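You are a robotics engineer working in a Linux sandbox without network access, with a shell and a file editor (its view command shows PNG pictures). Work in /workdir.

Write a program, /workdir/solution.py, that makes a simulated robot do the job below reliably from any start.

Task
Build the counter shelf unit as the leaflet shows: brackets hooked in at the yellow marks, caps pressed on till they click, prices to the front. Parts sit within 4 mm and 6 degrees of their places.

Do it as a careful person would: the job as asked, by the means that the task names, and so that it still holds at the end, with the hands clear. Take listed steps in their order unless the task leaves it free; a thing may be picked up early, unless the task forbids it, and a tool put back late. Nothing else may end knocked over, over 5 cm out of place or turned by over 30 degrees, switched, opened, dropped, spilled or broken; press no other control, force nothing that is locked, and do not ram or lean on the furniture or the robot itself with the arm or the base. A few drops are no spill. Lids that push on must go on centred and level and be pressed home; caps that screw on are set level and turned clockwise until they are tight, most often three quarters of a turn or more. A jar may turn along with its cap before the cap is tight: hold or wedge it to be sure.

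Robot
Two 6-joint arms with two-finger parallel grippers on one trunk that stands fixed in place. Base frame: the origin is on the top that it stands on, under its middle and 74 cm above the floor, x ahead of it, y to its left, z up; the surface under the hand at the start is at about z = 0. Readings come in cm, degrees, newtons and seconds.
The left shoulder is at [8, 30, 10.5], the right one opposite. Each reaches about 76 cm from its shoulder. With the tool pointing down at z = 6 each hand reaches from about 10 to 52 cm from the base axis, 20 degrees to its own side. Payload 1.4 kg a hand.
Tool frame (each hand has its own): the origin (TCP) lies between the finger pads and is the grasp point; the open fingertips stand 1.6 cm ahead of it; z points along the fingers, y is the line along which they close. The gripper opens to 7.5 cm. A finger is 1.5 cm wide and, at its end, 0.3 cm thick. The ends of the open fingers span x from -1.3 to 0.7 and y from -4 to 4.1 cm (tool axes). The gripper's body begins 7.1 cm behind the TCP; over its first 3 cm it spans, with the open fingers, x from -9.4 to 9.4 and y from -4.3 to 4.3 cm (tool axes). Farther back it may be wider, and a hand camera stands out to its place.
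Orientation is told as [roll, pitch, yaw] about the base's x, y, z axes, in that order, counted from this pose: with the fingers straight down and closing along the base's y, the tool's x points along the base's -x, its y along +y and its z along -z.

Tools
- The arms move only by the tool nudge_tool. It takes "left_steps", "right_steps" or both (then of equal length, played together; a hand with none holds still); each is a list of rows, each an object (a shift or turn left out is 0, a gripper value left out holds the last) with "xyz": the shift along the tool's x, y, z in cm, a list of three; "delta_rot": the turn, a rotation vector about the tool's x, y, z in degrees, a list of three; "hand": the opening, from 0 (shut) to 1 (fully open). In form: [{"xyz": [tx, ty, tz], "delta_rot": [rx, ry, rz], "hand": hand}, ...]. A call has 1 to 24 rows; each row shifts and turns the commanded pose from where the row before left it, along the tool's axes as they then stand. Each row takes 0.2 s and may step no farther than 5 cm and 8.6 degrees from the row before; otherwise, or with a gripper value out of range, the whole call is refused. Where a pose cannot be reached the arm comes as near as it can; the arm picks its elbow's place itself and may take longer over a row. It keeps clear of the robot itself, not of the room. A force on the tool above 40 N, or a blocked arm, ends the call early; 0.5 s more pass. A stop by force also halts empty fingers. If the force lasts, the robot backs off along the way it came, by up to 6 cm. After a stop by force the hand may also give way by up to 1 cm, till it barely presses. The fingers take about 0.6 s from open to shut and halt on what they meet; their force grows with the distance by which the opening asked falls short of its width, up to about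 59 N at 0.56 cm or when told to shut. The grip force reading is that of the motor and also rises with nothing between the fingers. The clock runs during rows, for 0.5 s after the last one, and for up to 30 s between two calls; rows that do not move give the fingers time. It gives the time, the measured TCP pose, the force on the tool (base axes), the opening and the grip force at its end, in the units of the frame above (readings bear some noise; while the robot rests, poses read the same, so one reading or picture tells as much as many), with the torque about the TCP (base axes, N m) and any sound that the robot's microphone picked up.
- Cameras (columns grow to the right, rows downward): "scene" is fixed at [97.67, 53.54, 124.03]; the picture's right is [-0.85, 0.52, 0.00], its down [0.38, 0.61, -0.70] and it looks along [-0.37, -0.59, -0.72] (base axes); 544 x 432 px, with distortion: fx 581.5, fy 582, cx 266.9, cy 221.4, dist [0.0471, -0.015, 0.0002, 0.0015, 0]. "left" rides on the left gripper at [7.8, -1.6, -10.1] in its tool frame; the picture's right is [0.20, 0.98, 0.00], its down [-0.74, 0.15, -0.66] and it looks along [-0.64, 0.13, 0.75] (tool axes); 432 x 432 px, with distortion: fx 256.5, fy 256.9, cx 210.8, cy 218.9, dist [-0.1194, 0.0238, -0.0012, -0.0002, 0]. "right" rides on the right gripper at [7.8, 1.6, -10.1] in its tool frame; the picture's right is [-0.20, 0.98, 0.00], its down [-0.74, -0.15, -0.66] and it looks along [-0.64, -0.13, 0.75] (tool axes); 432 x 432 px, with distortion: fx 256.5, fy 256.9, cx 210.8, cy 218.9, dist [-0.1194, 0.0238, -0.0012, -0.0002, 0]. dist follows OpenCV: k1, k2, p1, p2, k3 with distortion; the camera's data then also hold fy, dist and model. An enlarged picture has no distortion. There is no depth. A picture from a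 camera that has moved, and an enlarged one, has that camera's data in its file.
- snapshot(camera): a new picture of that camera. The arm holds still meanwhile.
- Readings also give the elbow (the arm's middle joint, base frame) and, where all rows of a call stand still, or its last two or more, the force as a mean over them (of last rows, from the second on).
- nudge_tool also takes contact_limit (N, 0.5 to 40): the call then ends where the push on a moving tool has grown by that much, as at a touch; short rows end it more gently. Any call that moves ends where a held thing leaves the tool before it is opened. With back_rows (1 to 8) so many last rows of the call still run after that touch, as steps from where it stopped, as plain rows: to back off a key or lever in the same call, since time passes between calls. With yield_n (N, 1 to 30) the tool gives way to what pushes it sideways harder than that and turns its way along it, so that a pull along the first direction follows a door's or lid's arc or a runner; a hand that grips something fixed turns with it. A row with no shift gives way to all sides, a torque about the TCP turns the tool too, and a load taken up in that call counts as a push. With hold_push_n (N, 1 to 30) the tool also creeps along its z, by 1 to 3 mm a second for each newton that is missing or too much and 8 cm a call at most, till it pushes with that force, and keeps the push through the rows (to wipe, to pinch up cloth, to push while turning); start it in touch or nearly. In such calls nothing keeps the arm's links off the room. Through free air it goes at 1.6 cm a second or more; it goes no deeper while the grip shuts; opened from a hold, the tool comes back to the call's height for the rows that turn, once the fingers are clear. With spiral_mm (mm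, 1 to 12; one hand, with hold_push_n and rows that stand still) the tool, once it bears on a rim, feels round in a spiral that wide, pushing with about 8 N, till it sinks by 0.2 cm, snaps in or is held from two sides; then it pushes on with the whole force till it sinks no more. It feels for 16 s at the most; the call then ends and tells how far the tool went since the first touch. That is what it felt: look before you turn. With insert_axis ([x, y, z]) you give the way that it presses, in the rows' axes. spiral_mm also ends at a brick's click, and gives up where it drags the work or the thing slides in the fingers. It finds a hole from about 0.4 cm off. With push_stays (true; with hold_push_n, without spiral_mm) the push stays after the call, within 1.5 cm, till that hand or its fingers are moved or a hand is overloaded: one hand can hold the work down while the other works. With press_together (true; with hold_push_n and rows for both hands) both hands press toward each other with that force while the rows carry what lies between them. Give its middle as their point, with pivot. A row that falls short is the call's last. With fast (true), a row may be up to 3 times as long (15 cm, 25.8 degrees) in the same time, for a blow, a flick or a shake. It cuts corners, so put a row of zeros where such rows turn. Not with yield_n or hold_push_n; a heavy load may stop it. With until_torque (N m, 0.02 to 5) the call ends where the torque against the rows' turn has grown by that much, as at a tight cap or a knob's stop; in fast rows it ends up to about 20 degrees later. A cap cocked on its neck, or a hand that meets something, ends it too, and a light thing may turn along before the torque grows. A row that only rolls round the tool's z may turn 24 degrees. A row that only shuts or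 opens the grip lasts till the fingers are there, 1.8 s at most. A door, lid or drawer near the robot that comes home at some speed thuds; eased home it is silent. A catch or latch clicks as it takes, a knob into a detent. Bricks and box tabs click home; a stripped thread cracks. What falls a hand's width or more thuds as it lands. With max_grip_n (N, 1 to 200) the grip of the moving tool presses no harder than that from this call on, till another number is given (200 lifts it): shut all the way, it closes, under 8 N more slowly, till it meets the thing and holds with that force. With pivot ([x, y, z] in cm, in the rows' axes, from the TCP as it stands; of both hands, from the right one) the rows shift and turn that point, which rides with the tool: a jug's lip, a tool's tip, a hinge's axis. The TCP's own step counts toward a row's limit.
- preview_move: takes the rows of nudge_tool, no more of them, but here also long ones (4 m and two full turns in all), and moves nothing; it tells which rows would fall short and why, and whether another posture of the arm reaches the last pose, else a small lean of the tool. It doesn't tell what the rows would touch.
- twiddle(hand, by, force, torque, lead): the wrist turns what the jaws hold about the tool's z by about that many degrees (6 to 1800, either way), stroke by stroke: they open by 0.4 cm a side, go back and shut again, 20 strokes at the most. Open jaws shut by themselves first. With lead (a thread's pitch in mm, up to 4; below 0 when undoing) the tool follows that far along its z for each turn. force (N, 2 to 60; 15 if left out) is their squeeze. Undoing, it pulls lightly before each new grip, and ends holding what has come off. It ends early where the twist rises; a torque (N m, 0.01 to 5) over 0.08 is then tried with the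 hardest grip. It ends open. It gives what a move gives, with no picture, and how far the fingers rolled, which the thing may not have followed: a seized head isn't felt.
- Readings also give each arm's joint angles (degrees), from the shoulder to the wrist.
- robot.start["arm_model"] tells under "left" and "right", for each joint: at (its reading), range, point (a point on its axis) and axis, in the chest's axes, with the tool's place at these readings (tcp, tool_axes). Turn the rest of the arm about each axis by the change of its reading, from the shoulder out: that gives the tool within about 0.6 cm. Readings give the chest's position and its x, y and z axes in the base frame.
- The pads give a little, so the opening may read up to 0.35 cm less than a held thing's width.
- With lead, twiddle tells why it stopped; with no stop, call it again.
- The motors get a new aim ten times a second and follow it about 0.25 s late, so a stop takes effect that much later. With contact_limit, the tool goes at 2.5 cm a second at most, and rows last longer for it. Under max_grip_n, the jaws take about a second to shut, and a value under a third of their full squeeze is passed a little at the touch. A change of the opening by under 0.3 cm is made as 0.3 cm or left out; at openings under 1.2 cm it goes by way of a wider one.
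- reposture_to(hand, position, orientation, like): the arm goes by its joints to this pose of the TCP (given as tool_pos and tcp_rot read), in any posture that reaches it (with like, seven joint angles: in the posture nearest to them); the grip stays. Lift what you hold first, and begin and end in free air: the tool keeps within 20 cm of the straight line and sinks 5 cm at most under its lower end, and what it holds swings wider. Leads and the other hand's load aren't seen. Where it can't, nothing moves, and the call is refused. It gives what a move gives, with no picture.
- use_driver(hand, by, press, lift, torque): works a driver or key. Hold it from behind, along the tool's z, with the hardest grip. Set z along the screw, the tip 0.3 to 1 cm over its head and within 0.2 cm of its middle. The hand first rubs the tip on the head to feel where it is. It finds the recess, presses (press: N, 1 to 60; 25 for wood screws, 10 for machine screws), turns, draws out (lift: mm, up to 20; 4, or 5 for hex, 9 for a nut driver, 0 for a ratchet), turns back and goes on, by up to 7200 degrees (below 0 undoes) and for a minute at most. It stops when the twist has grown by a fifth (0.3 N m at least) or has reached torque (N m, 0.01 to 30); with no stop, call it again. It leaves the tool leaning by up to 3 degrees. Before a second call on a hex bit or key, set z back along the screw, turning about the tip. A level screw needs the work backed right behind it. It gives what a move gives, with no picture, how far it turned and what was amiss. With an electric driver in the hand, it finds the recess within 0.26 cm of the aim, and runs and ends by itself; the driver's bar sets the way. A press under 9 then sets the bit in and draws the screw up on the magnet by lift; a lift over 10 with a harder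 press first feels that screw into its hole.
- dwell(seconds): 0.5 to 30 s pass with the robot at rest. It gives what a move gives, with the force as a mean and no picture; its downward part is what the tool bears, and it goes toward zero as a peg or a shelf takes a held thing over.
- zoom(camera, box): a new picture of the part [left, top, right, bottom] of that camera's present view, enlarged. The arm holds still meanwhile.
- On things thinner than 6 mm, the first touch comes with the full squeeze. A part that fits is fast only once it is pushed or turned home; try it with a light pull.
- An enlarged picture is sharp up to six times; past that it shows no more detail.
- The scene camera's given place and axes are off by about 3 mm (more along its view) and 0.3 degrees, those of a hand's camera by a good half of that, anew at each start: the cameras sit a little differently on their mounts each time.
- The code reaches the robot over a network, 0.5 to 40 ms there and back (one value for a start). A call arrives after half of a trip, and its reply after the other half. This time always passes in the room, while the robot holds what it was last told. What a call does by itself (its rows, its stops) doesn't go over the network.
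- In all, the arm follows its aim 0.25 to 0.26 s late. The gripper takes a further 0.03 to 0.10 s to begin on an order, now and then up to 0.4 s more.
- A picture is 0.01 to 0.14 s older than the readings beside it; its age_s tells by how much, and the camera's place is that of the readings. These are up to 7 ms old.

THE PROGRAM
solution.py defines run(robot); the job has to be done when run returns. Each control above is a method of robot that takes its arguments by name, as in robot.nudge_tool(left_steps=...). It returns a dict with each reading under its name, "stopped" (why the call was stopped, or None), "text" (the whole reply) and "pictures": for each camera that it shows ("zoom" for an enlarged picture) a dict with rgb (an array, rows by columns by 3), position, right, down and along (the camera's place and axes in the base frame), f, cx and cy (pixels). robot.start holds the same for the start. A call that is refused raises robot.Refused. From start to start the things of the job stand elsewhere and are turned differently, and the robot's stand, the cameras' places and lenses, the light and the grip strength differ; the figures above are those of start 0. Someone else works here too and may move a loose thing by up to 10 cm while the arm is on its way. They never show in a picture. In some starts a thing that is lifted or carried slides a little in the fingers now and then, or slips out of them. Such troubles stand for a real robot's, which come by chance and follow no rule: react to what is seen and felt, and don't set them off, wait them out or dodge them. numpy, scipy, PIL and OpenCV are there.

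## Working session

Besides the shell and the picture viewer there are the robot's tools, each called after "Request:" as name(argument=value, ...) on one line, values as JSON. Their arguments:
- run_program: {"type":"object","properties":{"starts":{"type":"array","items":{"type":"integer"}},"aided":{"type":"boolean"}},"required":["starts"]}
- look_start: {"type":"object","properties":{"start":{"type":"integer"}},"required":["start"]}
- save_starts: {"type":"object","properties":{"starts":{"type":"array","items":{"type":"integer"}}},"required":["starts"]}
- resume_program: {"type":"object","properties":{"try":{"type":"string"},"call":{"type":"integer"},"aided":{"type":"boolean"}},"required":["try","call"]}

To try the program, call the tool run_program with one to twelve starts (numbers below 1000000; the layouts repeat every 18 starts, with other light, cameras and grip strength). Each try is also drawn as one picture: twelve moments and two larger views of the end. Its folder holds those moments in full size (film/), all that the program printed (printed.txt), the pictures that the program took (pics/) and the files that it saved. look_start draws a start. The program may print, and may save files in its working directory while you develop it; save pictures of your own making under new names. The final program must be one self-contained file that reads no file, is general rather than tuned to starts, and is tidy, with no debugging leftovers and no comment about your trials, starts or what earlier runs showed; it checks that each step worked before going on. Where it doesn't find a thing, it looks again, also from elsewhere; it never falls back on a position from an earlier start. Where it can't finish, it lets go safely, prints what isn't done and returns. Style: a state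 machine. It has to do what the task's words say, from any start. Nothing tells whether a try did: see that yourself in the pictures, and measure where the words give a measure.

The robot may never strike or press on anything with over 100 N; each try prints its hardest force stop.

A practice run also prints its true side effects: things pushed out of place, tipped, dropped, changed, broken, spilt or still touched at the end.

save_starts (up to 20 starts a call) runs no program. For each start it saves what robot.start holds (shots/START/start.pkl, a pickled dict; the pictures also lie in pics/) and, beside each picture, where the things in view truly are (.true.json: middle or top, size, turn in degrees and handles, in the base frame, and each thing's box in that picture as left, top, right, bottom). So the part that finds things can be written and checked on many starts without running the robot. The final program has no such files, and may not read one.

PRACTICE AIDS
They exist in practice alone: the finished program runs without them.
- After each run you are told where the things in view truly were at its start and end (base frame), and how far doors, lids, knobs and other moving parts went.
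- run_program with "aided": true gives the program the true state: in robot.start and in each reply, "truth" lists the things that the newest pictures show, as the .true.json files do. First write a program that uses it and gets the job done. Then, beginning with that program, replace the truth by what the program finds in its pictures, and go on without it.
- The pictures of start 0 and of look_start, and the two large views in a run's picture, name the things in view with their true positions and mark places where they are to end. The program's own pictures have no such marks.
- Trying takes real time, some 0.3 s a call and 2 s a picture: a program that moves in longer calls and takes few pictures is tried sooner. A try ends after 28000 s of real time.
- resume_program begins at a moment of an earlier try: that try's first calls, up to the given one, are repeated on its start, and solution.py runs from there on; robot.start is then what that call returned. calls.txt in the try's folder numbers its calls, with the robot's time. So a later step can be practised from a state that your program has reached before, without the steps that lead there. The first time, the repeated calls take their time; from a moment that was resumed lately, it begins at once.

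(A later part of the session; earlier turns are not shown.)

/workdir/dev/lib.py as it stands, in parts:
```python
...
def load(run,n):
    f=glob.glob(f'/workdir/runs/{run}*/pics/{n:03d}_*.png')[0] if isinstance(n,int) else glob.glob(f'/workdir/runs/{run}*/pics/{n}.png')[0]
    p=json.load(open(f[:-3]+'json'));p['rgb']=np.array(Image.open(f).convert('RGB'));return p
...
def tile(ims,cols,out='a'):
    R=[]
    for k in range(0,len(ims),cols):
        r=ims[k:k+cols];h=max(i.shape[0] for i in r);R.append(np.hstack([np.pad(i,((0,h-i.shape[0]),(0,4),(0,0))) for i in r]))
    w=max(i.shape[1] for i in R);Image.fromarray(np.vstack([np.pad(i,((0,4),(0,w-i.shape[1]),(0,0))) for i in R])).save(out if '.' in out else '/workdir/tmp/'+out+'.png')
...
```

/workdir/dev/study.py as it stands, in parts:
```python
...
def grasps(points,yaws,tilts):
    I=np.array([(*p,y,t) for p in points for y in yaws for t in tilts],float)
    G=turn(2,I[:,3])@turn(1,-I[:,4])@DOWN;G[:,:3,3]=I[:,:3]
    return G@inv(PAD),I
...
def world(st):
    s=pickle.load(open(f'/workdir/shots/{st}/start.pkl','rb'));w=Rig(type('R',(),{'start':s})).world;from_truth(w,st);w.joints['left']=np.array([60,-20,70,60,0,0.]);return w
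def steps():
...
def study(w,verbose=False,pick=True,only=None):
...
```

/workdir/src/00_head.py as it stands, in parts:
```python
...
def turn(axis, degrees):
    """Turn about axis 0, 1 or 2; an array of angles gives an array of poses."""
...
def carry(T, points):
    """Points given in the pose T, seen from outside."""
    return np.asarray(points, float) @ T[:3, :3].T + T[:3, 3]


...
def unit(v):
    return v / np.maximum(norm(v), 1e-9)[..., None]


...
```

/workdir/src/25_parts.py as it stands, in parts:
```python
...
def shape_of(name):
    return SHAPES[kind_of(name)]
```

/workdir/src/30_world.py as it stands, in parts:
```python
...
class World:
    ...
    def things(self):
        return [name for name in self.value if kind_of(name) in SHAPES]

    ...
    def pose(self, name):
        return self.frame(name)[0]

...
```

```bash
cd /workdir && cat dev/lib.py dev/aid.py dev/study.py; cat solution.py
```

```text
import os
os.environ.setdefault('OMP_NUM_THREADS','1');os.environ.setdefault('OPENBLAS_NUM_THREADS','1')
import glob,json,pickle,time
for _f in sorted(glob.glob('/workdir/src/*.py')):
    exec(compile(open(_f).read(),_f,'exec'))
    if _f.endswith('20_shape.py') and not os.path.exists('/workdir/src/25_parts.py'): exec(compile(open('/workdir/dev/cad.py').read(),'/workdir/dev/cad.py','exec'))
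from PIL import Image
np.set_printoptions(precision=2,suppress=True,linewidth=170)
def campose(p): return axes_pose(p['position'],p['right'],p['down'],p['along'])
def load(run,n):
    f=glob.glob(f'/workdir/runs/{run}*/pics/{n:03d}_*.png')[0] if isinstance(n,int) else glob.glob(f'/workdir/runs/{run}*/pics/{n}.png')[0]
    p=json.load(open(f[:-3]+'json'));p['rgb']=np.array(Image.open(f).convert('RGB'));return p
def overlay(w,v,names=None,s=1.5,gamma=0.7,balls=False,spacing=4):
    im=cv2.resize((255*(v.rgb/255.)**gamma).astype(np.uint8),None,fx=s,fy=s,interpolation=cv2.INTER_CUBIC)
    o=Outline(w,v,names or w.things(),spacing)
    if len(o.points):
        pl,we=v.steps_across(o.pixels,o.normals,4);ok=(we*np.exp(-.5*(pl/o.blur[:,None])**2)).max(1)>0.15
        for p,k in zip(o.pixels,ok): cv2.circle(im,tuple(((p+.5)*s*16-8).astype(int).tolist()),12,(0,255,0) if k else (255,0,0),-1,cv2.LINE_AA,4)
    if balls:
        for h in w.joints:
            c,r=place_balls(arm_balls(h,w.opening[h]),link_poses(w.true_joints(h,w.joints[h]),h));c=carry(inv(w.pose(v.camera)),c)
            for x,rr in zip(c,r):
                if x[2]>rr+2:
                    a=unit(np.cross(x,(0,1,0.)));b=unit(np.cross(x,a));t=np.linspace(0,6.283,24)[:,None]
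                    cv2.polylines(im,[(v.pixels(x+rr*(a*np.cos(t)+b*np.sin(t)))*s).astype(np.int32)],True,(255,255,0),1,cv2.LINE_AA)
    return im
def tile(ims,cols,out='a'):
    R=[]
    for k in range(0,len(ims),cols):
        r=ims[k:k+cols];h=max(i.shape[0] for i in r);R.append(np.hstack([np.pad(i,((0,h-i.shape[0]),(0,4),(0,0))) for i in r]))
    w=max(i.shape[1] for i in R);Image.fromarray(np.vstack([np.pad(i,((0,4),(0,w-i.shape[1]),(0,0))) for i in R])).save(out if '.' in out else '/workdir/tmp/'+out+'.png')
def short(res): return ' '.join('%s:%d/%.2f'%(k.replace(' ',''),*v) for k,v in res.items() if v[0])
# development only: a world from the true places
from lib import *
KIND={'shelf unit base':'base','slotted upright':'upright','back panel':'panel','shelf bracket':'bracket','small shelf':'shelf','price rail':'rail','post cap':'cap'}
def truth_things(start):
    out=[]
    for c in ('scene','left','right'):
        for t in json.load(open(f'/workdir/shots/{start%18}/pics/000_{c}.true.json'))['things']:
            if t['name'] in KIND and not any(u['centre']==t['centre'] for u in out): out.append(t)
    return out
def from_truth(w,start):
    T={}
    for t in truth_things(start): T.setdefault(KIND[t['name']],[]).append(at(*t['centre'][:2])@turn(2,t['yaw']-90))
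    for k in T: T[k].sort(key=lambda M:-M[1,3])
    w.put('base',T['base'][0],spread(0,.3,.05,0))
    w.put('rack',T['panel'][-1]@turn(2,-90)@at(0,9),spread(0,.3,.1,0))
    w.put('tray',T['bracket'][-1]@at(-5,11.35),spread(0,.3,.1,0))
    for n,(par,H) in HOMES.items(): w.put(n,H,spread(1,.3,.05,.02),par)
    for k,M in enumerate(T['shelf']): w.put(f'shelf {k+1}',M@at(z=1.45),spread(0.2,.3,.05,0.1))
    w.put('board',T['shelf'][1]@turn(2,-90)@at(0,6.2),spread(0,1,.4,0))
    for k,M in enumerate(T.get('cap',[])): w.put(f'cap {k+1}',M@at(z=.5),spread(0,0,.1,0))
    K=w.pose('rack')@at(-8.7,-26.6);K=at(*K[:2,3])
    for n,M in dict(leaflet=K@at(-9.5,-36),pole=at(),cloth=K@at(10,62),wall=K@at(-52)).items(): w.put(n,M,np.zeros(6))
def kit(w): return [n for n in w.things() if n not in ('leaflet','pole','cloth','wall')]
def lookq(rig,h,space,tgt,dist,rng,n=3000,margin=7,clear=4):
    d=unit(rng.normal(size=(n,3)));d[:,2]=np.abs(d[:,2]);eye=tgt+d*dist
    x=unit(np.cross(d,rng.normal(size=(n,3))));T=np.tile(np.eye(4),(n,1,1));T[:,:3,0]=x;T[:,:3,2]=-d;T[:,:3,1]=np.cross(-d,x);T[:,:3,3]=eye
    q=posture(T@turn(0,-20)@inv(HAND_CAMERA[h]),h);q=q[joint_margin(q)>margin][:200]
    if len(q): q=q[space.clearance(q,clear)>=clear]
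    return q
def which(robot):
    p=robot.start['pictures']['scene']['position']
    return min(range(18),key=lambda s:norm(p-pickle.load(open(f'/workdir/shots/{s}/start.pkl','rb'))['pictures']['scene']['position']))
from aid import *
PAD=at(0.1,0,0.9)
def grasps(points,yaws,tilts):
    I=np.array([(*p,y,t) for p in points for y in yaws for t in tilts],float)
    G=turn(2,I[:,3])@turn(1,-I[:,4])@DOWN;G[:,:3,3]=I[:,:3]
    return G@inv(PAD),I
GR={'upright':grasps([(0,0,z) for z in (10,14,18,22)],(0,90,180,270),range(-90,91,10)),
 'panel':grasps([(0,y,5.7) for y in np.arange(-8,8.1,1)],(90,270),range(-40,76,5)),
 'cap':grasps([(0,0,1.05)],range(0,360,10),range(-45,61,5)),
 'bracket':grasps([(x,0,-1.0) for x in (3,5,6,7,8,9,10)],(0,180),range(-70,61,5)),
 'shelf':grasps([(4.98,y,1.4) for y in range(-8,9,2)],(90,270),range(-50,61,5)),
 'rail':grasps([(0,y,0.05) for y in range(-8,9,2)],(90,270),range(-50,61,5))}
OPEN=dict(upright=4.6,panel=1.5,cap=4.2,bracket=1.5,shelf=1.5,rail=2.0)
def selfok(kind):
    G,I=GR[kind];b=arm_balls('right',OPEN[kind])[6][:-2*len(FINGER)];b=np.r_[b,beads((-4.4,0,-10),(-4.4,0,-17),3.1,4)]
    c=b[:,:3]@np.swapaxes(G[:,:3,:3],1,2)+G[:,None,:3,3];g=np.min([norm(np.maximum(lo-c,c-hi).clip(0))-b[:,3] for lo,hi in SHAPES[kind].blocks],(0,2))
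    GR[kind]=G[g>.3],I[g>.3]
for k in GR: selfok(k)
def score(sp,Ts,G,cap=2.5):
    s=np.full(len(G),cap);Q=[posture(T@G,'right') for T in Ts]
    for q in Q: s=np.minimum(s,joint_margin(q)/3)
    for q in Q:
        k=s>-.5
        if k.any(): s[k]=np.minimum(s[k],sp.clearance(q[k],cap))
    return s
def world(st):
    s=pickle.load(open(f'/workdir/shots/{st}/start.pkl','rb'));w=Rig(type('R',(),{'start':s})).world;from_truth(w,st);w.joints['left']=np.array([60,-20,70,60,0,0.]);return w
def steps():
    S=[]
    for k,y in enumerate((-11,11)): S.append((f'upright {k+1}',[at(-6.2,y,z) for z in (0,6)],5))
    for k in range(3): S.append((f'panel {k+1}',[at(-6.96,0,z) for z in (5.1+7*k,12+3.5*k,20,26.6)],8))
    for k,y in enumerate((-11,11)): S.append((f'cap {k+1}',[at(-6.2,y,z) for z in (26,27.6)],3))
    for t,z in enumerate((10.26,22.26)):
        for k,y in enumerate((-11,11)): S.append((f'bracket {2*t+k+1}',[at(-4.9,y,z),at(-4.9,y,z+1),at(-3.2,y,z+1)],3))
        S.append((f'shelf {t+1}',[at(.45,0,z+d) for d in (0,1.6)],4));S.append((f'rail {t+1}',[at(5.43,0,z+2.7+d) for d in (0,2.9)],3))
    return S
def study(w,verbose=False,pick=True,only=None):
    w=copy.deepcopy(w);B=w.pose('base');res=[]
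    for name,way,lift in steps():
      if name in w.value:
        if name!='panel 2' and (not only or name in only):
            kind=kind_of(name);G,I=GR[kind];sp=Space(w,'right',OPEN[kind],ignore=[name]);b=score(sp,[B@T for T in way],G);s=b;a=b
            if pick:
                P=w.pose(name);a=np.max([score(sp,[at(z=z)@P@turn(2,f) for z in (0,lift)],G) for f in ((0,180) if kind=='panel' else (0,))],0)
                if kind=='cap': a=np.array([a[I[:,4]==t].max() for t in I[:,4]])
                s=np.minimum(a,b)
            i=(s-1e-3*np.abs(I[:,1])-1e-4*np.abs(I[:,4])).argmax();res.append(min(a.max(),b.max()) if name in('bracket 1','bracket 2') else s[i])
            if verbose: print(name,'%.1f'%s[i],I[i],'pick %.1f'%a.max(),I[a.argmax()],'place %.1f'%b.max(),I[b.argmax()],posture(B@way[-1]@G[i],'right').round())
        w.value[name]=way[0];w.parent[name]='base'
    return np.array(res)
if __name__=='__main__':
    import sys
    w=world(4)
    for n in ('rack','tray','board','shelf 1','shelf 2','leaflet','pole','wall','cloth','cap 1','cap 2'): w.value[n]=at(500)
    print([s[0][0]+s[0][-1] for s in steps() if s[0]!='panel 2'])
    for r in eval(sys.argv[1]):
        for f in eval(sys.argv[2]):
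            w.value['base']=at(6+r,-30)@turn(2,f);x=study(w,pick=False);print(r,f,' '.join('%4.1f'%v for v in x),'| %.1f'%x.min())
import sys;sys.path.insert(0,'/workdir/dev')
from aid import *
def run(robot):
    st=which(robot);rig=Rig(robot);w=rig.world;from_truth(w,st);rng=np.random.default_rng(st);log=[]
    park={'right':np.array([-10,-20,70,60,0,0.]),'left':np.array([60,-20,70,60,0,0.])}
    for h in SIDE:
        rig.anchor(h,w.joints[h]+(0,-6,0,0,0,0));rig.follow(h,[park[h]])
    h='right';names=[n for n in kit(w) if n[:3] not in('cap','she')]
    fit(w,[rig.zoom('scene',carry(w.pose(n),shape_of(n).bounds)) for n in ('base','rack','tray')],names)
    for q in ([0,10,60,80,0,0],[20,5,65,70,-30,60],[-30,15,60,70,40,-70],[0,-10,85,60,10,100]):
        rig.follow(h,Space(w,h).route(rig.order[h],np.array(q,float)));print(short(fit(w,[rig.snapshot(h)],names,48))[:50])
    print(w.value['right error'])
    eye=w.pose('scene camera')[:3,3];sp=Space(w,h);out=[]
    Q=rng.uniform(LOW+8,HIGH-8,(400000,6));Q[:,0]*=.5;T=tool_pose(Q,h);d=np.einsum('nji,nj->ni',T[:,:3,:3],unit(eye-T[:,:3,3]))
    for a in ([0,1,0],[0,-1,0],[1,0,0],[-1,0,0],[0,0,1]):
        k=np.argsort(-d@a)[:300];k=k[(sp.clearance(Q[k])>=3.9)&rig.lens['scene'].shows(rig.lens['scene'].pixels(carry(inv(w.pose('scene camera')),T[k,:3,3])),100)]
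        rig.follow(h,sp.route(rig.order[h],Q[k[0]]));rig.take(robot.dwell(seconds=.5))
        out.append((copy.deepcopy(w),rig.zoom('scene',carry(w.pose(h),box((-11,10),(-7,7),(-20,2)))),rig.snapshot('scene')))
    pickle.dump(out,open('g.pkl','wb'))
    q0=np.array([-20,0,85,70,30,40.]);rig.follow(h,sp.route(rig.order[h],q0))
    for j in [0]+list(np.r_[np.arange(0.25,2.6,.25),np.arange(2.25,-2.6,-.25),np.arange(-2.25,0.1,.25)]):
        rig.play(h,[q0+j]);print(j,w.joints[h]-q0,rig.reply['right_contact_force'])
    for k in range(3): rig.take(robot.dwell(seconds=3));print(w.joints[h]-q0)
```

View /workdir/start0/pics/000_scene.png

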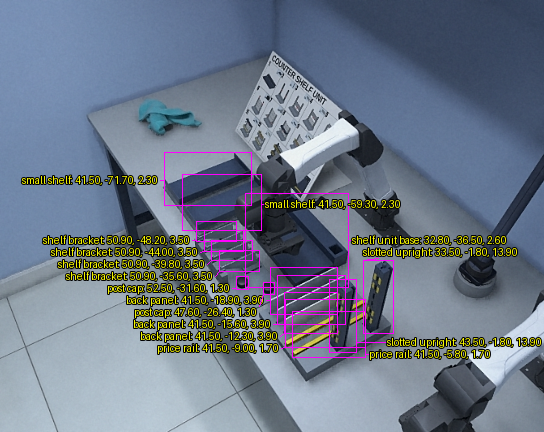

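```bash
cd /workdir && ls runs runs/*/pics | head -150; cat mont.py; cat shots/0/pics/000_scene.true.json | head -60
```

```text
runs:
002_start1
003_start3
004_start2
005_start2
006_start0
007_start12
008_start0
009_start2
009_start3
009_start5
009_start9
010_start5

runs/002_start1/pics:
000_left.json
000_left.png
000_right.json
000_right.png
000_scene.json
000_scene.png

runs/003_start3/pics:
000_left.json
000_left.png
000_right.json
000_right.png
000_scene.json
000_scene.png
001_zoom.json
001_zoom.png
002_zoom.json
002_zoom.png
003_zoom.json
003_zoom.png
004_zoom.json
004_zoom.png
005_zoom.json
005_zoom.png
006_zoom.json
006_zoom.png
007_zoom.json
007_zoom.png
008_zoom.json
008_zoom.png
009_zoom.json
009_zoom.png
010_zoom.json
010_zoom.png

runs/004_start2/pics:
000_left.json
000_left.png
000_right.json
000_right.png
000_scene.json
000_scene.png
043_right.json
043_right.png
044_zoom.json
044_zoom.png
045_zoom.json
045_zoom.png
046_zoom.json
046_zoom.png

runs/005_start2/pics:
000_left.json
000_left.png
000_right.json
000_right.png
000_scene.json
000_scene.png
001_zoom.json
001_zoom.png
004_zoom.json
004_zoom.png
005_zoom.json
005_zoom.png
006_zoom.json
006_zoom.png
007_zoom.json
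007_zoom.png
008_zoom.json
008_zoom.png
009_zoom.json
009_zoom.png
010_zoom.json
010_zoom.png
011_zoom.json
011_zoom.png
012_zoom.json
012_zoom.png
013_zoom.json
013_zoom.png
014_zoom.json
014_zoom.png
015_zoom.json
015_zoom.png
016_zoom.json
016_zoom.png
017_zoom.json
017_zoom.png
018_zoom.json
018_zoom.png
019_zoom.json
019_zoom.png
021_left.json
021_left.png
022_zoom.json
022_zoom.png
025_left.json
025_left.png
026_zoom.json
026_zoom.png
027_zoom.json
027_zoom.png
028_zoom.json
028_zoom.png
030_left.json
030_left.png
033_right.json
033_right.png
035_zoom.json
035_zoom.png
036_zoom.json
036_zoom.png
038_right.json
038_right.png
039_zoom.json
039_zoom.png
040_zoom.json
040_zoom.png
042_right.json
042_right.png
043_zoom.json
043_zoom.png
044_zoom.json
044_zoom.png
047_zoom.json
047_zoom.png
050_zoom.json
050_zoom.png

runs/006_start0/pics:
000_left.json
000_left.png
000_right.json
000_right.png
000_scene.json
import sys
from PIL import Image, ImageDraw
def mont(files,out,cols=3,scale=1.0):
    ims=[Image.open(f).convert('RGB') for f in files]
    w=int(max(i.width for i in ims)*scale);h=int(max(i.height for i in ims)*scale)
    rows=(len(ims)+cols-1)//cols
    W=Image.new('RGB',(w*cols,h*rows))
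    d=ImageDraw.Draw(W)
    for k,i in enumerate(ims):
        if scale!=1: i=i.resize((int(i.width*scale),int(i.height*scale)),Image.LANCZOS)
        W.paste(i,(w*(k%cols),h*(k//cols)))
        d.text((w*(k%cols)+3,h*(k//cols)+3),files[k].split('/')[-1][:-4],fill=(255,0,0))
    W.save(out)
if __name__=='__main__':
    mont(sys.argv[4:],sys.argv[1],int(sys.argv[2]),float(sys.argv[3]))
{"time_s": 0.0, "things": [{"name": "shelf unit base", "centre": [32.8, -36.5, 2.6], "size": [27.0, 17.0, 5.1], "yaw": 90.0, "tilt": 0, "foot_top_z": [0.0, 5.1], "box": [245, 193, 348, 287]}, {"name": "slotted upright", "centre": [43.5, -1.8, 13.9], "size": [2.8, 2.6, 26.9], "yaw": 90.0, "tilt": 0, "foot_top_z": [0.4, 27.3], "box": [329, 279, 356, 352]}, {"name": "slotted upright", "centre": [33.5, -1.8, 13.9], "size": [2.8, 2.6, 26.9], "yaw": 90.0, "tilt": 0, "foot_top_z": [0.4, 27.3], "box": [363, 260, 393, 333]}, {"name": "back panel", "centre": [41.5, -18.9, 3.9], "size": [20.4, 0.3, 7.0], "yaw": 180.0, "tilt": 0, "foot_top_z": [0.4, 7.4], "box": [270, 267, 337, 314]}, {"name": "back panel", "centre": [41.5, -15.6, 3.9], "size": [20.4, 0.3, 7.0], "yaw": 180.0, "tilt": 0, "foot_top_z": [0.4, 7.4], "box": [277, 275, 345, 324]}, {"name": "back panel", "centre": [41.5, -12.3, 3.9], "size": [20.4, 0.3, 7.0], "yaw": 180.0, "tilt": 0, "foot_top_z": [0.4, 7.4], "box": [284, 292, 337, 333]}, {"name": "shelf bracket", "centre": [50.9, -48.2, 3.5], "size": [0.3, 12.1, 5.8], "yaw": 90.0, "tilt": 0, "foot_top_z": [0.6, 6.4], "box": [196, 221, 236, 241]}, {"name": "shelf bracket", "centre": [50.9, -44.0, 3.5], "size": [0.3, 12.1, 5.8], "yaw": 90.0, "tilt": 0, "foot_top_z": [0.6, 6.4], "box": [204, 230, 243, 251]}, {"name": "small shelf", "centre": [41.5, -71.7, 2.3], "size": [24.8, 10.2, 3.3], "yaw":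 180.0, "tilt": 0, "foot_top_z": [0.6, 3.9], "box": [164, 152, 251, 205]}, {"name": "price rail", "centre": [41.5, -9.0, 1.7], "size": [23.6, 1.0, 2.6], "yaw": -180.0, "tilt": 0, "foot_top_z": [0.4, 3.0], "box": [285, 299, 365, 347]}, {"name": "shelf bracket", "centre": [50.9, -39.8, 3.5], "size": [0.3, 12.1, 5.8], "yaw": 90.0, "tilt": 0, "foot_top_z": [0.6, 6.4], "box": [211, 240, 252, 260]}, {"name": "shelf bracket", "centre": [50.9, -35.6, 3.5], "size": [0.3, 12.1, 5.8], "yaw": 90.0, "tilt": 0, "foot_top_z": [0.6, 6.4], "box": [219, 250, 259, 271]}, {"name": "small shelf", "centre": [41.5, -59.3, 2.3], "size": [24.8, 10.2, 3.3], "yaw": -180.0, "tilt": 0, "foot_top_z": [0.6, 3.9], "box": [182, 174, 261, 230]}, {"name": "price rail", "centre": [41.5, -5.8, 1.7], "size": [23.6, 1.0, 2.6], "yaw": -180.0, "tilt": 0, "foot_top_z": [0.4, 3.0], "box": [292, 311, 365, 357]}, {"name": "post cap", "centre": [52.5, -31.6, 1.3], "size": [3.0, 3.0, 1.6], "yaw": 1.0, "tilt": 0, "foot_top_z": [0.5, 2.1], "box": [236, 276, 248, 289]}, {"name": "post cap", "centre": [47.6, -26.4, 1.3], "size": [3.0, 3.0, 1.6], "yaw": -16.0, "tilt": 0, "foot_top_z": [0.5, 2.1], "box": [263, 282, 274, 294]}]}
```

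```bash
cd /workdir && python mont.py tmp/a.png 3 1.0 runs/005_start2/pics/000_scene.png runs/005_start2/pics/001_zoom.png runs/005_start2/pics/004_zoom.png runs/005_start2/pics/033_right.png runs/005_start2/pics/038_right.png runs/005_start2/pics/025_left.png; python mont.py tmp/b.png 3 1.0 shots/1/pics/000_scene.png shots/3/pics/000_scene.png shots/4/pics/000_scene.png shots/9/pics/000_scene.png shots/12/pics/000_scene.png shots/13/pics/000_scene.png
```

```text
(no output)
```

View /workdir/tmp/a.png

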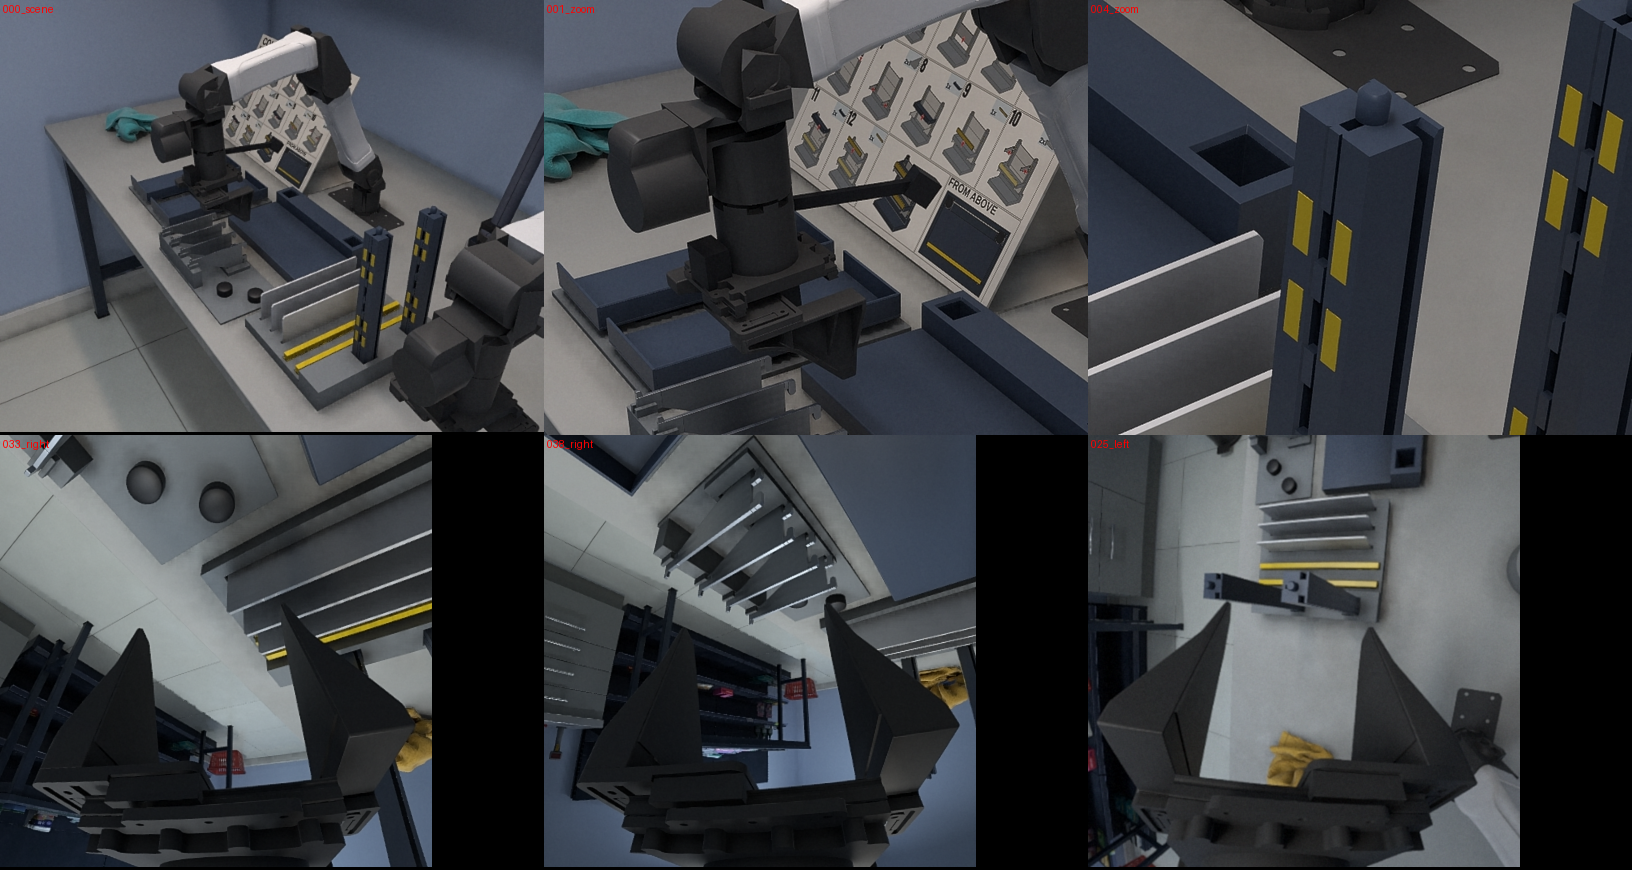

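View /workdir/tmp/b.png

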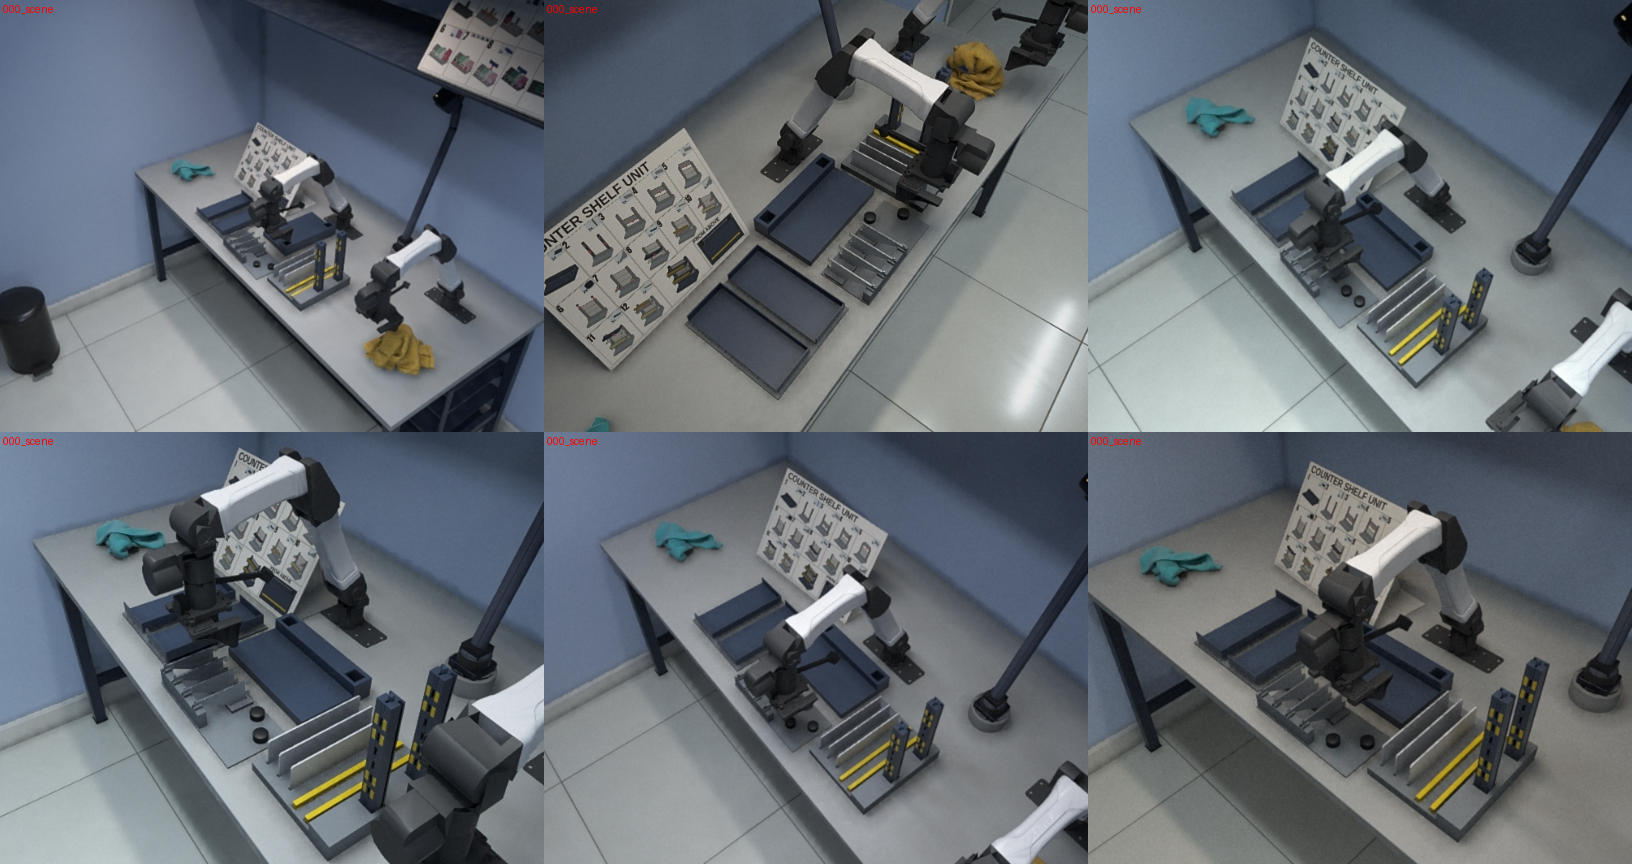

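```bash
cd /workdir/dev && python - <<'E'
import pickle
s=pickle.load(open('/workdir/shots/0/start.pkl','rb'))
for j in s['arm_model']['right'].items(): print(j)
E
python - <<'E'
import re
s=open('study.py').read()
s=s.replace("""'panel':grasps([(0,y,5.7) for y in np.arange(-8,8.1,1)],(90,270),range(-40,76,5)),""","""'panel':grasps([(0,y,z) for y in np.arange(-8,8.1,1) for z in (5.7,4.2,2.8)],(90,270),range(-40,76,5)),""")
s=s.replace("""[(x,0,-1.0) for x in (3,5,6,7,8,9,10)]""","""[(x,0,z) for x in (1.5,2.5,3.5,5,6.5,8,9,10) for z in (-.8,-2,-3.2,-4.4) if z>=min(-.8,-5.2+(x-1.9)*.515+.6)]""")
open('study.py','w').write(s)
E
time python study.py "[20,24,28]" "[15,25,35,45,55,65,80,95,105,115,125,135]"
```

```text
('at', [0.49, 26.24, 0.0, 73.64, 82.1, 89.56, 0.59])
('range', [[-148.0, 173.0], [-88.0, 118.0], [0.0, 0.0], [2.0, 175.0], [-88.0, 88.0], [2.0, 178.0], [-118.0, 118.0]])
('point', [[6.0, -30.0, -4.09], [8.0, -29.98, 0.0], [8.0, -29.98, 0.0], [19.67, -29.88, 23.68], [44.84, -29.67, 25.39], [48.53, -29.64, 17.86], [44.46, -29.65, 14.47]])
('axis', [[0.0, 0.0, 1.0], [-0.0085, 1.0, 0.0], [0.0, 0.0, 0.0], [-0.0085, 1.0, 0.0], [-0.0085, 1.0, 0.0], [-0.9994, -0.0085, 0.0345], [-0.0346, 0.0074, -0.9994]])
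('slides', [False, False, False, False, False, False, False])
('tcp', [39.61, -29.54, 1.53])
('tool_axes', [[-0.9994, 0.0017, 0.0346], [0.002, 1.0, 0.0074], [-0.0346, 0.0074, -0.9994]])
['u1', 'u2', 'p1', 'p3', 'c1', 'c2', 'b1', 'b2', 's1', 'r1', 'b3', 'b4', 's2', 'r2']
20 15  2.5 -0.6 -5.2 -5.2  1.5  1.3  1.2  1.7  2.5  1.5  1.5  1.5 -1.9 -4.2 | -5.2
20 25  2.5 -1.3 -2.9 -2.9  1.5  1.4  0.6  1.3  2.5  1.5  1.2  1.5  0.7 -1.6 | -2.9
20 35  2.5 -0.6 -0.5  0.1  1.5 -1.3  0.2  1.2  2.5  1.5  0.9  1.4  2.5  0.8 | -1.3
20 45  2.5 -1.7  0.4  1.1  1.4 -3.0 -0.3  0.3  0.9  0.8  0.9  0.3  0.6  0.5 | -3.0
20 55  1.4 -3.0 -0.5 -0.5  0.5 -5.1 -0.3 -0.5  0.7  0.4 -0.5 -0.5 -0.5 -0.5 | -5.1
20 65  1.5 -2.0 -0.5 -0.1 -0.2 -4.6 -0.4  0.6  1.6  1.3 -0.6 -0.3  0.7  0.4 | -4.6
20 80  2.3 -4.7  0.4  1.3  1.2 -2.6  1.5  2.1  2.5  1.5 -1.7 -3.4  1.9  1.5 | -4.7
20 95  2.5 -2.4  0.4  1.8  1.5  1.1  2.5  1.2  2.3  1.4 -1.3 -3.8  1.7  1.5 | -3.8
20 105  2.5 -1.9  0.4  1.5  1.5  1.2  2.5  0.1  1.6  0.3 -0.8 -2.3  0.7  0.7 | -2.3
20 115  2.5  2.0  0.4  1.5  1.5  1.4  2.5  0.4  0.8  0.1  0.1 -0.4  0.1  0.1 | -0.4
20 125  2.5  2.5 -0.1  0.4  1.5  1.4  2.5  1.2  1.3  1.3  1.4  0.7  1.1  1.0 | -0.1
20 135  2.5  2.5 -1.6 -1.6  1.5  1.4  2.5  1.4  2.5  1.5  2.5  2.1  2.5  1.5 | -1.6
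24 15  2.5  2.5 -5.2 -5.2  1.5  1.4  1.2  1.2  2.5  1.5  1.5  1.8 -1.8 -4.0 | -5.2
24 25  2.5  2.5 -2.3 -2.3  1.5  1.4  0.9  1.3  2.5  1.5  1.5  1.8  1.0 -1.4 | -2.3
24 35  2.5  1.8  0.1  0.7  1.5  1.1  0.2  1.3  2.5  1.5  0.9  1.5  2.5  1.3 | 0.1
24 45  2.5 -1.3  0.4  1.5  1.5  0.9 -0.3  1.6  2.5  1.5  0.9  1.4  2.5  1.5 | -1.3
24 55  2.5 -2.4  0.4  2.0  1.5  1.1 -0.3  2.3  2.5  1.5  0.3  0.9  2.5  1.5 | -2.4
24 65  2.5 -0.8  0.4  2.5  1.5  1.4 -0.3  2.3  2.5  1.5 -0.5 -0.1  2.5  1.5 | -0.8
24 80  2.5  1.4  0.4  2.5  1.5  1.5  1.9  2.3  2.5  1.5 -2.6 -2.7  2.5  1.5 | -2.7
24 95  2.5 -1.0  0.4  2.5  1.5  1.4  2.5  2.4  2.5  1.5 -2.2 -2.7  2.5  1.5 | -2.7
24 105  2.5 -0.0  0.4  2.1  1.5  1.2  2.5  1.9  2.5  1.5 -1.2 -1.1  2.5  1.5 | -1.2
24 115  2.5  2.5  0.4  1.8  1.5  1.4  2.5  2.1  2.5  1.5  1.0  0.5  2.5  1.5 | 0.4
24 125  2.5  2.5  0.4  0.6  1.5  1.4  2.5  2.5  2.5  1.5  2.4  2.4  2.5  1.5 | 0.4
24 135  2.5  2.5 -0.8 -0.8  1.5  1.4  2.5  2.5  2.5  1.5  2.5  2.5  2.5  1.5 | -0.8
28 15  2.5  2.5 -5.3 -5.3  1.5  1.4  0.2  1.0  2.5  1.5  1.5  2.1 -2.4 -4.4 | -5.3
28 25  2.5  2.5 -2.1 -2.1  1.5  1.4  0.2  1.2  2.5  1.5  1.5  2.1  0.8 -1.9 | -2.1
28 35  2.5  2.5  0.4  1.0  1.5  1.4  0.2  1.2  2.5  1.5  0.9  1.8  2.5  1.0 | 0.2
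28 45  2.5 -0.4  0.4  1.5  1.5  1.2 -0.3  1.4  2.5  1.5  0.9  1.5  2.5  1.5 | -0.4
28 55  2.5 -2.2  0.4  2.4  1.5  1.2 -0.3  2.2  2.5  1.5  0.2  1.2  2.5  1.5 | -2.2
28 65  2.5  2.2  0.4  2.5  1.5  1.5 -0.3  2.3  2.5  1.5 -0.5  0.5  2.5  1.5 | -0.5
28 80  2.5  2.5  0.4  2.5  1.5  1.6  1.2  2.5  2.5  1.5 -3.9 -2.0  2.5  1.5 | -3.9
28 95  2.5  2.5  0.4  2.5  1.5  1.6  2.5  2.5  2.5  1.5 -4.0 -1.8  2.5  1.5 | -4.0
28 105  2.5  2.5  0.4  2.5  1.5  1.5  2.5  2.5  2.5  1.5 -2.3 -0.4  2.5  1.5 | -2.3
28 115  2.5  2.5  0.4  2.1  1.5  1.5  2.5  2.5  2.5  1.5  1.0  1.4  2.5  1.5 | 0.4
28 125  2.5  2.5 -0.2  1.8  1.5  1.4  2.5  2.5  2.5  1.5  2.5  2.5  2.5  1.5 | -0.2
28 135  2.5  2.5 -0.6  0.4  1.5  1.4  2.5  2.5  2.5  1.5  2.5  2.5  2.5  1.5 | -0.6
real	0m27.485s
user	0m26.995s
sys	0m0.444s
```

```bash
cd /workdir/dev && cat > sites.py <<'E'
from study import *
import sys
def poly(name,T):
    s=shape_of(name);return carry(T,[(s.low[0],s.low[1],0),(s.high[0],s.low[1],0),(s.high[0],s.high[1],0),(s.low[0],s.high[1],0)])[:,:2]
def gap(a,b):
    best=(-1e9,None)
    for p,q,sg in ((a,b,1),(b,a,-1)):
        e=unit(np.roll(p,-1,0)-p);n=np.c_[e[:,1],-e[:,0]]
        for k in range(len(p)):
            d=((q-p[k])@n[k]).min()
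            if d>best[0]: best=(d,sg*n[k])
    return best
PLATE=np.array([(2.4,-40),(9.6,-40),(9.6,-20),(2.4,-20.)])
def sites(w,phis,rs,maxshift=4.0):
    out=[]
    for f in phis:
        for r in rs:
            for a in range(-70,71,3):
                B=at(6,-30)@turn(2,a)@at(r)@turn(2,f);P=poly('base',B)
                if gap(P,PLATE)[0]<.3 or gap(P,poly('leaflet',w.pose('leaflet')))[0]<.5: continue
                g={n:gap(P,poly(n,w.pose(n))) for n in ('tray','board','rack')}
                if min(v[0] for v in g.values())<-maxshift: continue
                out.append((f,r,a,B,g))
    return out
def draw(w,name='',s=4):
    im=np.full((90*s,130*s,3),255,np.uint8)
    px=lambda P:np.c_[(30-P[:,1])*s,(70-P[:,0])*s].astype(np.int32)
    for n in w.things():
        if n not in('wall','cloth'): cv2.polylines(im,[px(poly(n,w.pose(n)))],True,(0,0,200) if n=='base' else (0,0,0),1,cv2.LINE_AA)
    cv2.fillPoly(im,[px(carry(w.pose('base'),[(-7.5,-12.4,0),(-4.9,-12.4,0),(-4.9,12.4,0),(-7.5,12.4,0)]))],(0,0,200))
    cv2.polylines(im,[px(PLATE)],True,(200,0,0));cv2.circle(im,px(np.array([[6,-30.]]))[0].tolist(),4*s,(200,0,0));cv2.putText(im,name,(5,15),0,.5,(200,0,0))
    return im
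if __name__=='__main__':
    ims=[]
    print(' '*34,'   '.join([s[0][0]+s[0][-1] for s in steps() if s[0]!='panel 2']))
    for st in eval(sys.argv[1]):
        w=world(st)
        for sg in (1,-1):
            S=sites(w,[sg*118],(22,25,28));S.sort(key=lambda s:sum(max(-v[0],0) for v in s[4].values()))
            seen=set()
            for f,r,a,B,g in S:
                if r in seen: continue
                u=copy.deepcopy(w);u.value['base']=B
                for n,(d,nn) in g.items():
                    if d<0:
                        for m in [n]+(['cap 1','cap 2'] if n=='tray' else ['shelf 1','shelf 2'] if n=='board' else []):
                            if m in u.value: u.value[m]=at(*(-d*nn))@u.value[m]
                x=study(u);print('%2d %4d %2d %3d yaw %4d'%(st,f,r,a,a+f),' '.join('%4.1f'%max(-v[0],0) for v in g.values()),'|',' '.join('%4.1f'%v for v in x))
                if not seen: ims.append(draw(u,f'{st} {f} {r} {a}',3))
                seen.add(r)
    tile(ims,4)
E
time python sites.py "[3,6,13,4,2,9,0,1]"
```

```text
                                   u1   u2   p1   p3   c1   c2   b1   b2   s1   r1   b3   b4   s2   r2
 3  118 22 -40 yaw   78  3.5  0.0  0.0 | -12.4 -6.1  0.4  1.5  1.0  1.0  2.5  1.6  1.4  1.1 -0.3 -3.1 -0.3  0.4
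 3  118 25 -49 yaw   69  3.7  3.4  0.0 | -13.3 -6.9  0.4  1.8  1.0  1.0  2.5  2.5  0.2  1.1 -0.7 -2.4 -1.0  0.4
 3 -118 22 -40 yaw -158  1.5  1.5  0.0 | -0.5  2.5  0.4  0.7  1.0  1.0  1.6  1.7  0.0 -2.4 -3.1 -1.3 -2.4 -5.1
 3 -118 25 -40 yaw -158  3.4  3.5  0.0 | -0.1  2.5  0.4  1.8  1.0  1.0  2.5  2.0  0.2 -2.5 -2.4 -0.8 -5.1 -5.6
 6  118 22 -37 yaw   81  3.9  0.0  0.0 | -12.4 -6.3  0.4  1.5  1.0  1.0  2.5  1.6 -0.1  1.1 -0.3 -3.1  1.3  0.4
13  118 22 -34 yaw   84  0.0  0.0  0.0 | -12.2 -6.1  0.4  1.5  1.0  1.0  2.5  1.6  0.4  1.1 -0.3 -3.1  0.6  0.4
13  118 25 -31 yaw   87  2.0  0.0  0.0 | -12.0 -6.9  0.4  1.8  1.0  1.0  2.5  2.5 -0.3  1.1 -1.6 -3.6  2.3  0.4
13  118 28  68 yaw  186  0.0  0.0  2.4 | -11.5 -7.7  0.4  1.5  1.0  1.0  2.5  2.5  2.3  1.1 -1.5 -2.0  2.3  0.4
13 -118 22 -19 yaw -137  2.9  0.0  0.0 | -0.5  2.5  0.4  1.5  1.0  1.0  1.6  1.0 -1.4 -2.9 -3.5 -1.3 -2.2 -5.4
 4  118 28  68 yaw  186  0.0  0.0  2.2 | -11.0 -7.7  0.4  1.5  1.0  1.0  2.5  2.5  2.4  1.1 -1.5 -1.9  2.3  0.4
 4 -118 22  20 yaw  -98  1.6  0.0  1.9 | -3.5  2.5  0.4  0.2  1.0  1.0  1.6  2.5 -2.7 -1.2 -3.1 -0.3 -2.8 -4.0
 2  118 28  68 yaw  186  0.0  0.0  1.7 | -11.0 -7.7  0.4  1.5  1.0  1.0  2.5  2.5  2.3  1.1 -1.5 -1.9  2.3  0.4
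 2  118 22  14 yaw  132  3.7  0.0  1.1 | -10.6 -8.4  0.4  1.5  1.0  0.9  0.8  1.6  2.3  1.1 -1.8 -3.1  2.1  0.4
 2 -118 22  29 yaw  -89  0.0  0.0  0.0 | -3.8  2.5  0.4 -0.9  0.6  1.0  1.6  2.5 -3.8 -0.7 -3.1 -0.3 -4.1 -3.0
 2 -118 25  26 yaw  -92  2.8  0.0  0.0 |  0.2  2.5  0.4 -1.3  1.0  1.0  2.5  2.5 -4.9 -0.7 -2.4 -1.3 -4.1 -3.3
 9  118 28  68 yaw  186  0.0  0.0  1.2 | -10.8 -9.2  0.4  1.5  1.0  0.7  1.6  1.3  0.5 -0.1 -1.5 -1.8 -0.2 -1.6
 9  118 22  23 yaw  141  2.0  0.0  0.0 | -10.1 -8.4  0.4  1.2  1.0 -0.5  0.8  0.4  0.4  1.1 -1.0 -3.1 -0.2  0.4
 9  118 25  26 yaw  144  3.9  0.0  2.3 | -10.1 -8.8  0.4  1.3  1.0 -0.5  1.3  0.1  0.5  1.1 -1.9 -2.4 -0.2  0.4
 9 -118 22  29 yaw  -89  0.0  0.0  0.0 | -3.8  1.4  0.4  1.5 -0.7 -0.4 -0.1  1.3 -3.8  0.5 -3.1 -0.3 -5.5 -3.2
 9 -118 25  35 yaw  -83  1.6  0.0  0.0 |  0.1  2.5  0.4 -0.7 -0.8  1.0  0.9  1.3 -6.2 -0.2 -2.4 -0.7 -5.5 -3.3
 9 -118 28  38 yaw  -80  3.5  0.0  3.4 | -1.0  2.5  0.4 -0.2  0.2  1.0  1.0  1.3 -7.5  0.1 -2.0 -1.5 -6.4 -6.2
 0  118 22 -31 yaw   87  0.0  0.0  0.0 | -11.3 -6.1  0.4  1.5  1.0  1.0  2.5  1.6  0.4  1.1 -1.9 -4.8  0.0  0.4
 0  118 25 -28 yaw   90  0.0  0.0  0.0 | -11.3 -6.9  0.4  1.8  1.0  1.0  2.5  2.5  0.4  1.1 -2.6 -4.4  1.8  0.4
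 0  118 28  62 yaw  180  0.0  0.0  0.0 | -11.0 -7.7  0.4  1.5  1.0  1.0  2.5  2.5  2.3  1.1 -3.1 -3.6  2.3  0.4
 0 -118 22 -19 yaw -137  0.0  0.0  0.0 | -0.5  2.5  0.4  1.5  1.0  1.0  1.6  1.4 -3.5 -4.8 -4.9 -1.9 -3.3 -7.2
 0 -118 25 -19 yaw -137  0.7  0.5  0.0 |  0.2  2.5  0.4  1.5  1.0  1.0  2.2  1.0 -3.7 -5.3 -4.4 -3.2 -3.5 -7.2
 0 -118 28  68 yaw  -50  0.0  0.0  3.3 |  1.5  2.5  0.4  1.5  1.0  1.0  2.5  2.5 -4.0 -6.5 -3.2 -3.9 -3.8 -6.3
 1  118 22 -34 yaw   84  0.0  0.0  0.0 | -11.4 -6.1  0.4  1.5  1.0  1.0  2.5  1.6  0.6  1.1 -1.4 -4.8 -0.6  0.4
 1  118 25 -28 yaw   90  0.0  0.0  0.0 | -11.4 -6.9  0.4  1.8  1.0  1.0  2.5  2.5  0.4  1.1 -1.6 -4.4  1.4  0.4
 1  118 28  62 yaw  180  0.0  0.0  0.0 | -11.0 -7.7  0.4  1.5  1.0  1.0  2.5  2.5  2.3  1.1 -2.6 -3.7  2.3  0.4
 1 -118 22 -19 yaw -137  0.0  0.0  0.0 | -0.5  2.5  0.4  1.5  1.0  1.0  1.6  1.0 -3.5 -5.5 -4.9 -1.9 -3.3 -7.5
 1 -118 25 -16 yaw -134  1.9  0.0  0.0 |  0.2  2.5  0.4  1.5  1.0  1.0  1.8  0.6 -3.7 -6.0 -4.4 -3.2 -3.3 -7.2
 1 -118 28  68 yaw  -50  0.0  0.0  3.4 |  1.6  2.5  0.4  1.5  1.0  1.0  2.5  2.5 -4.0 -6.6 -3.2 -3.9 -3.8 -6.4
real	1m22.095s
user	1m19.734s
sys	0m2.323s
```

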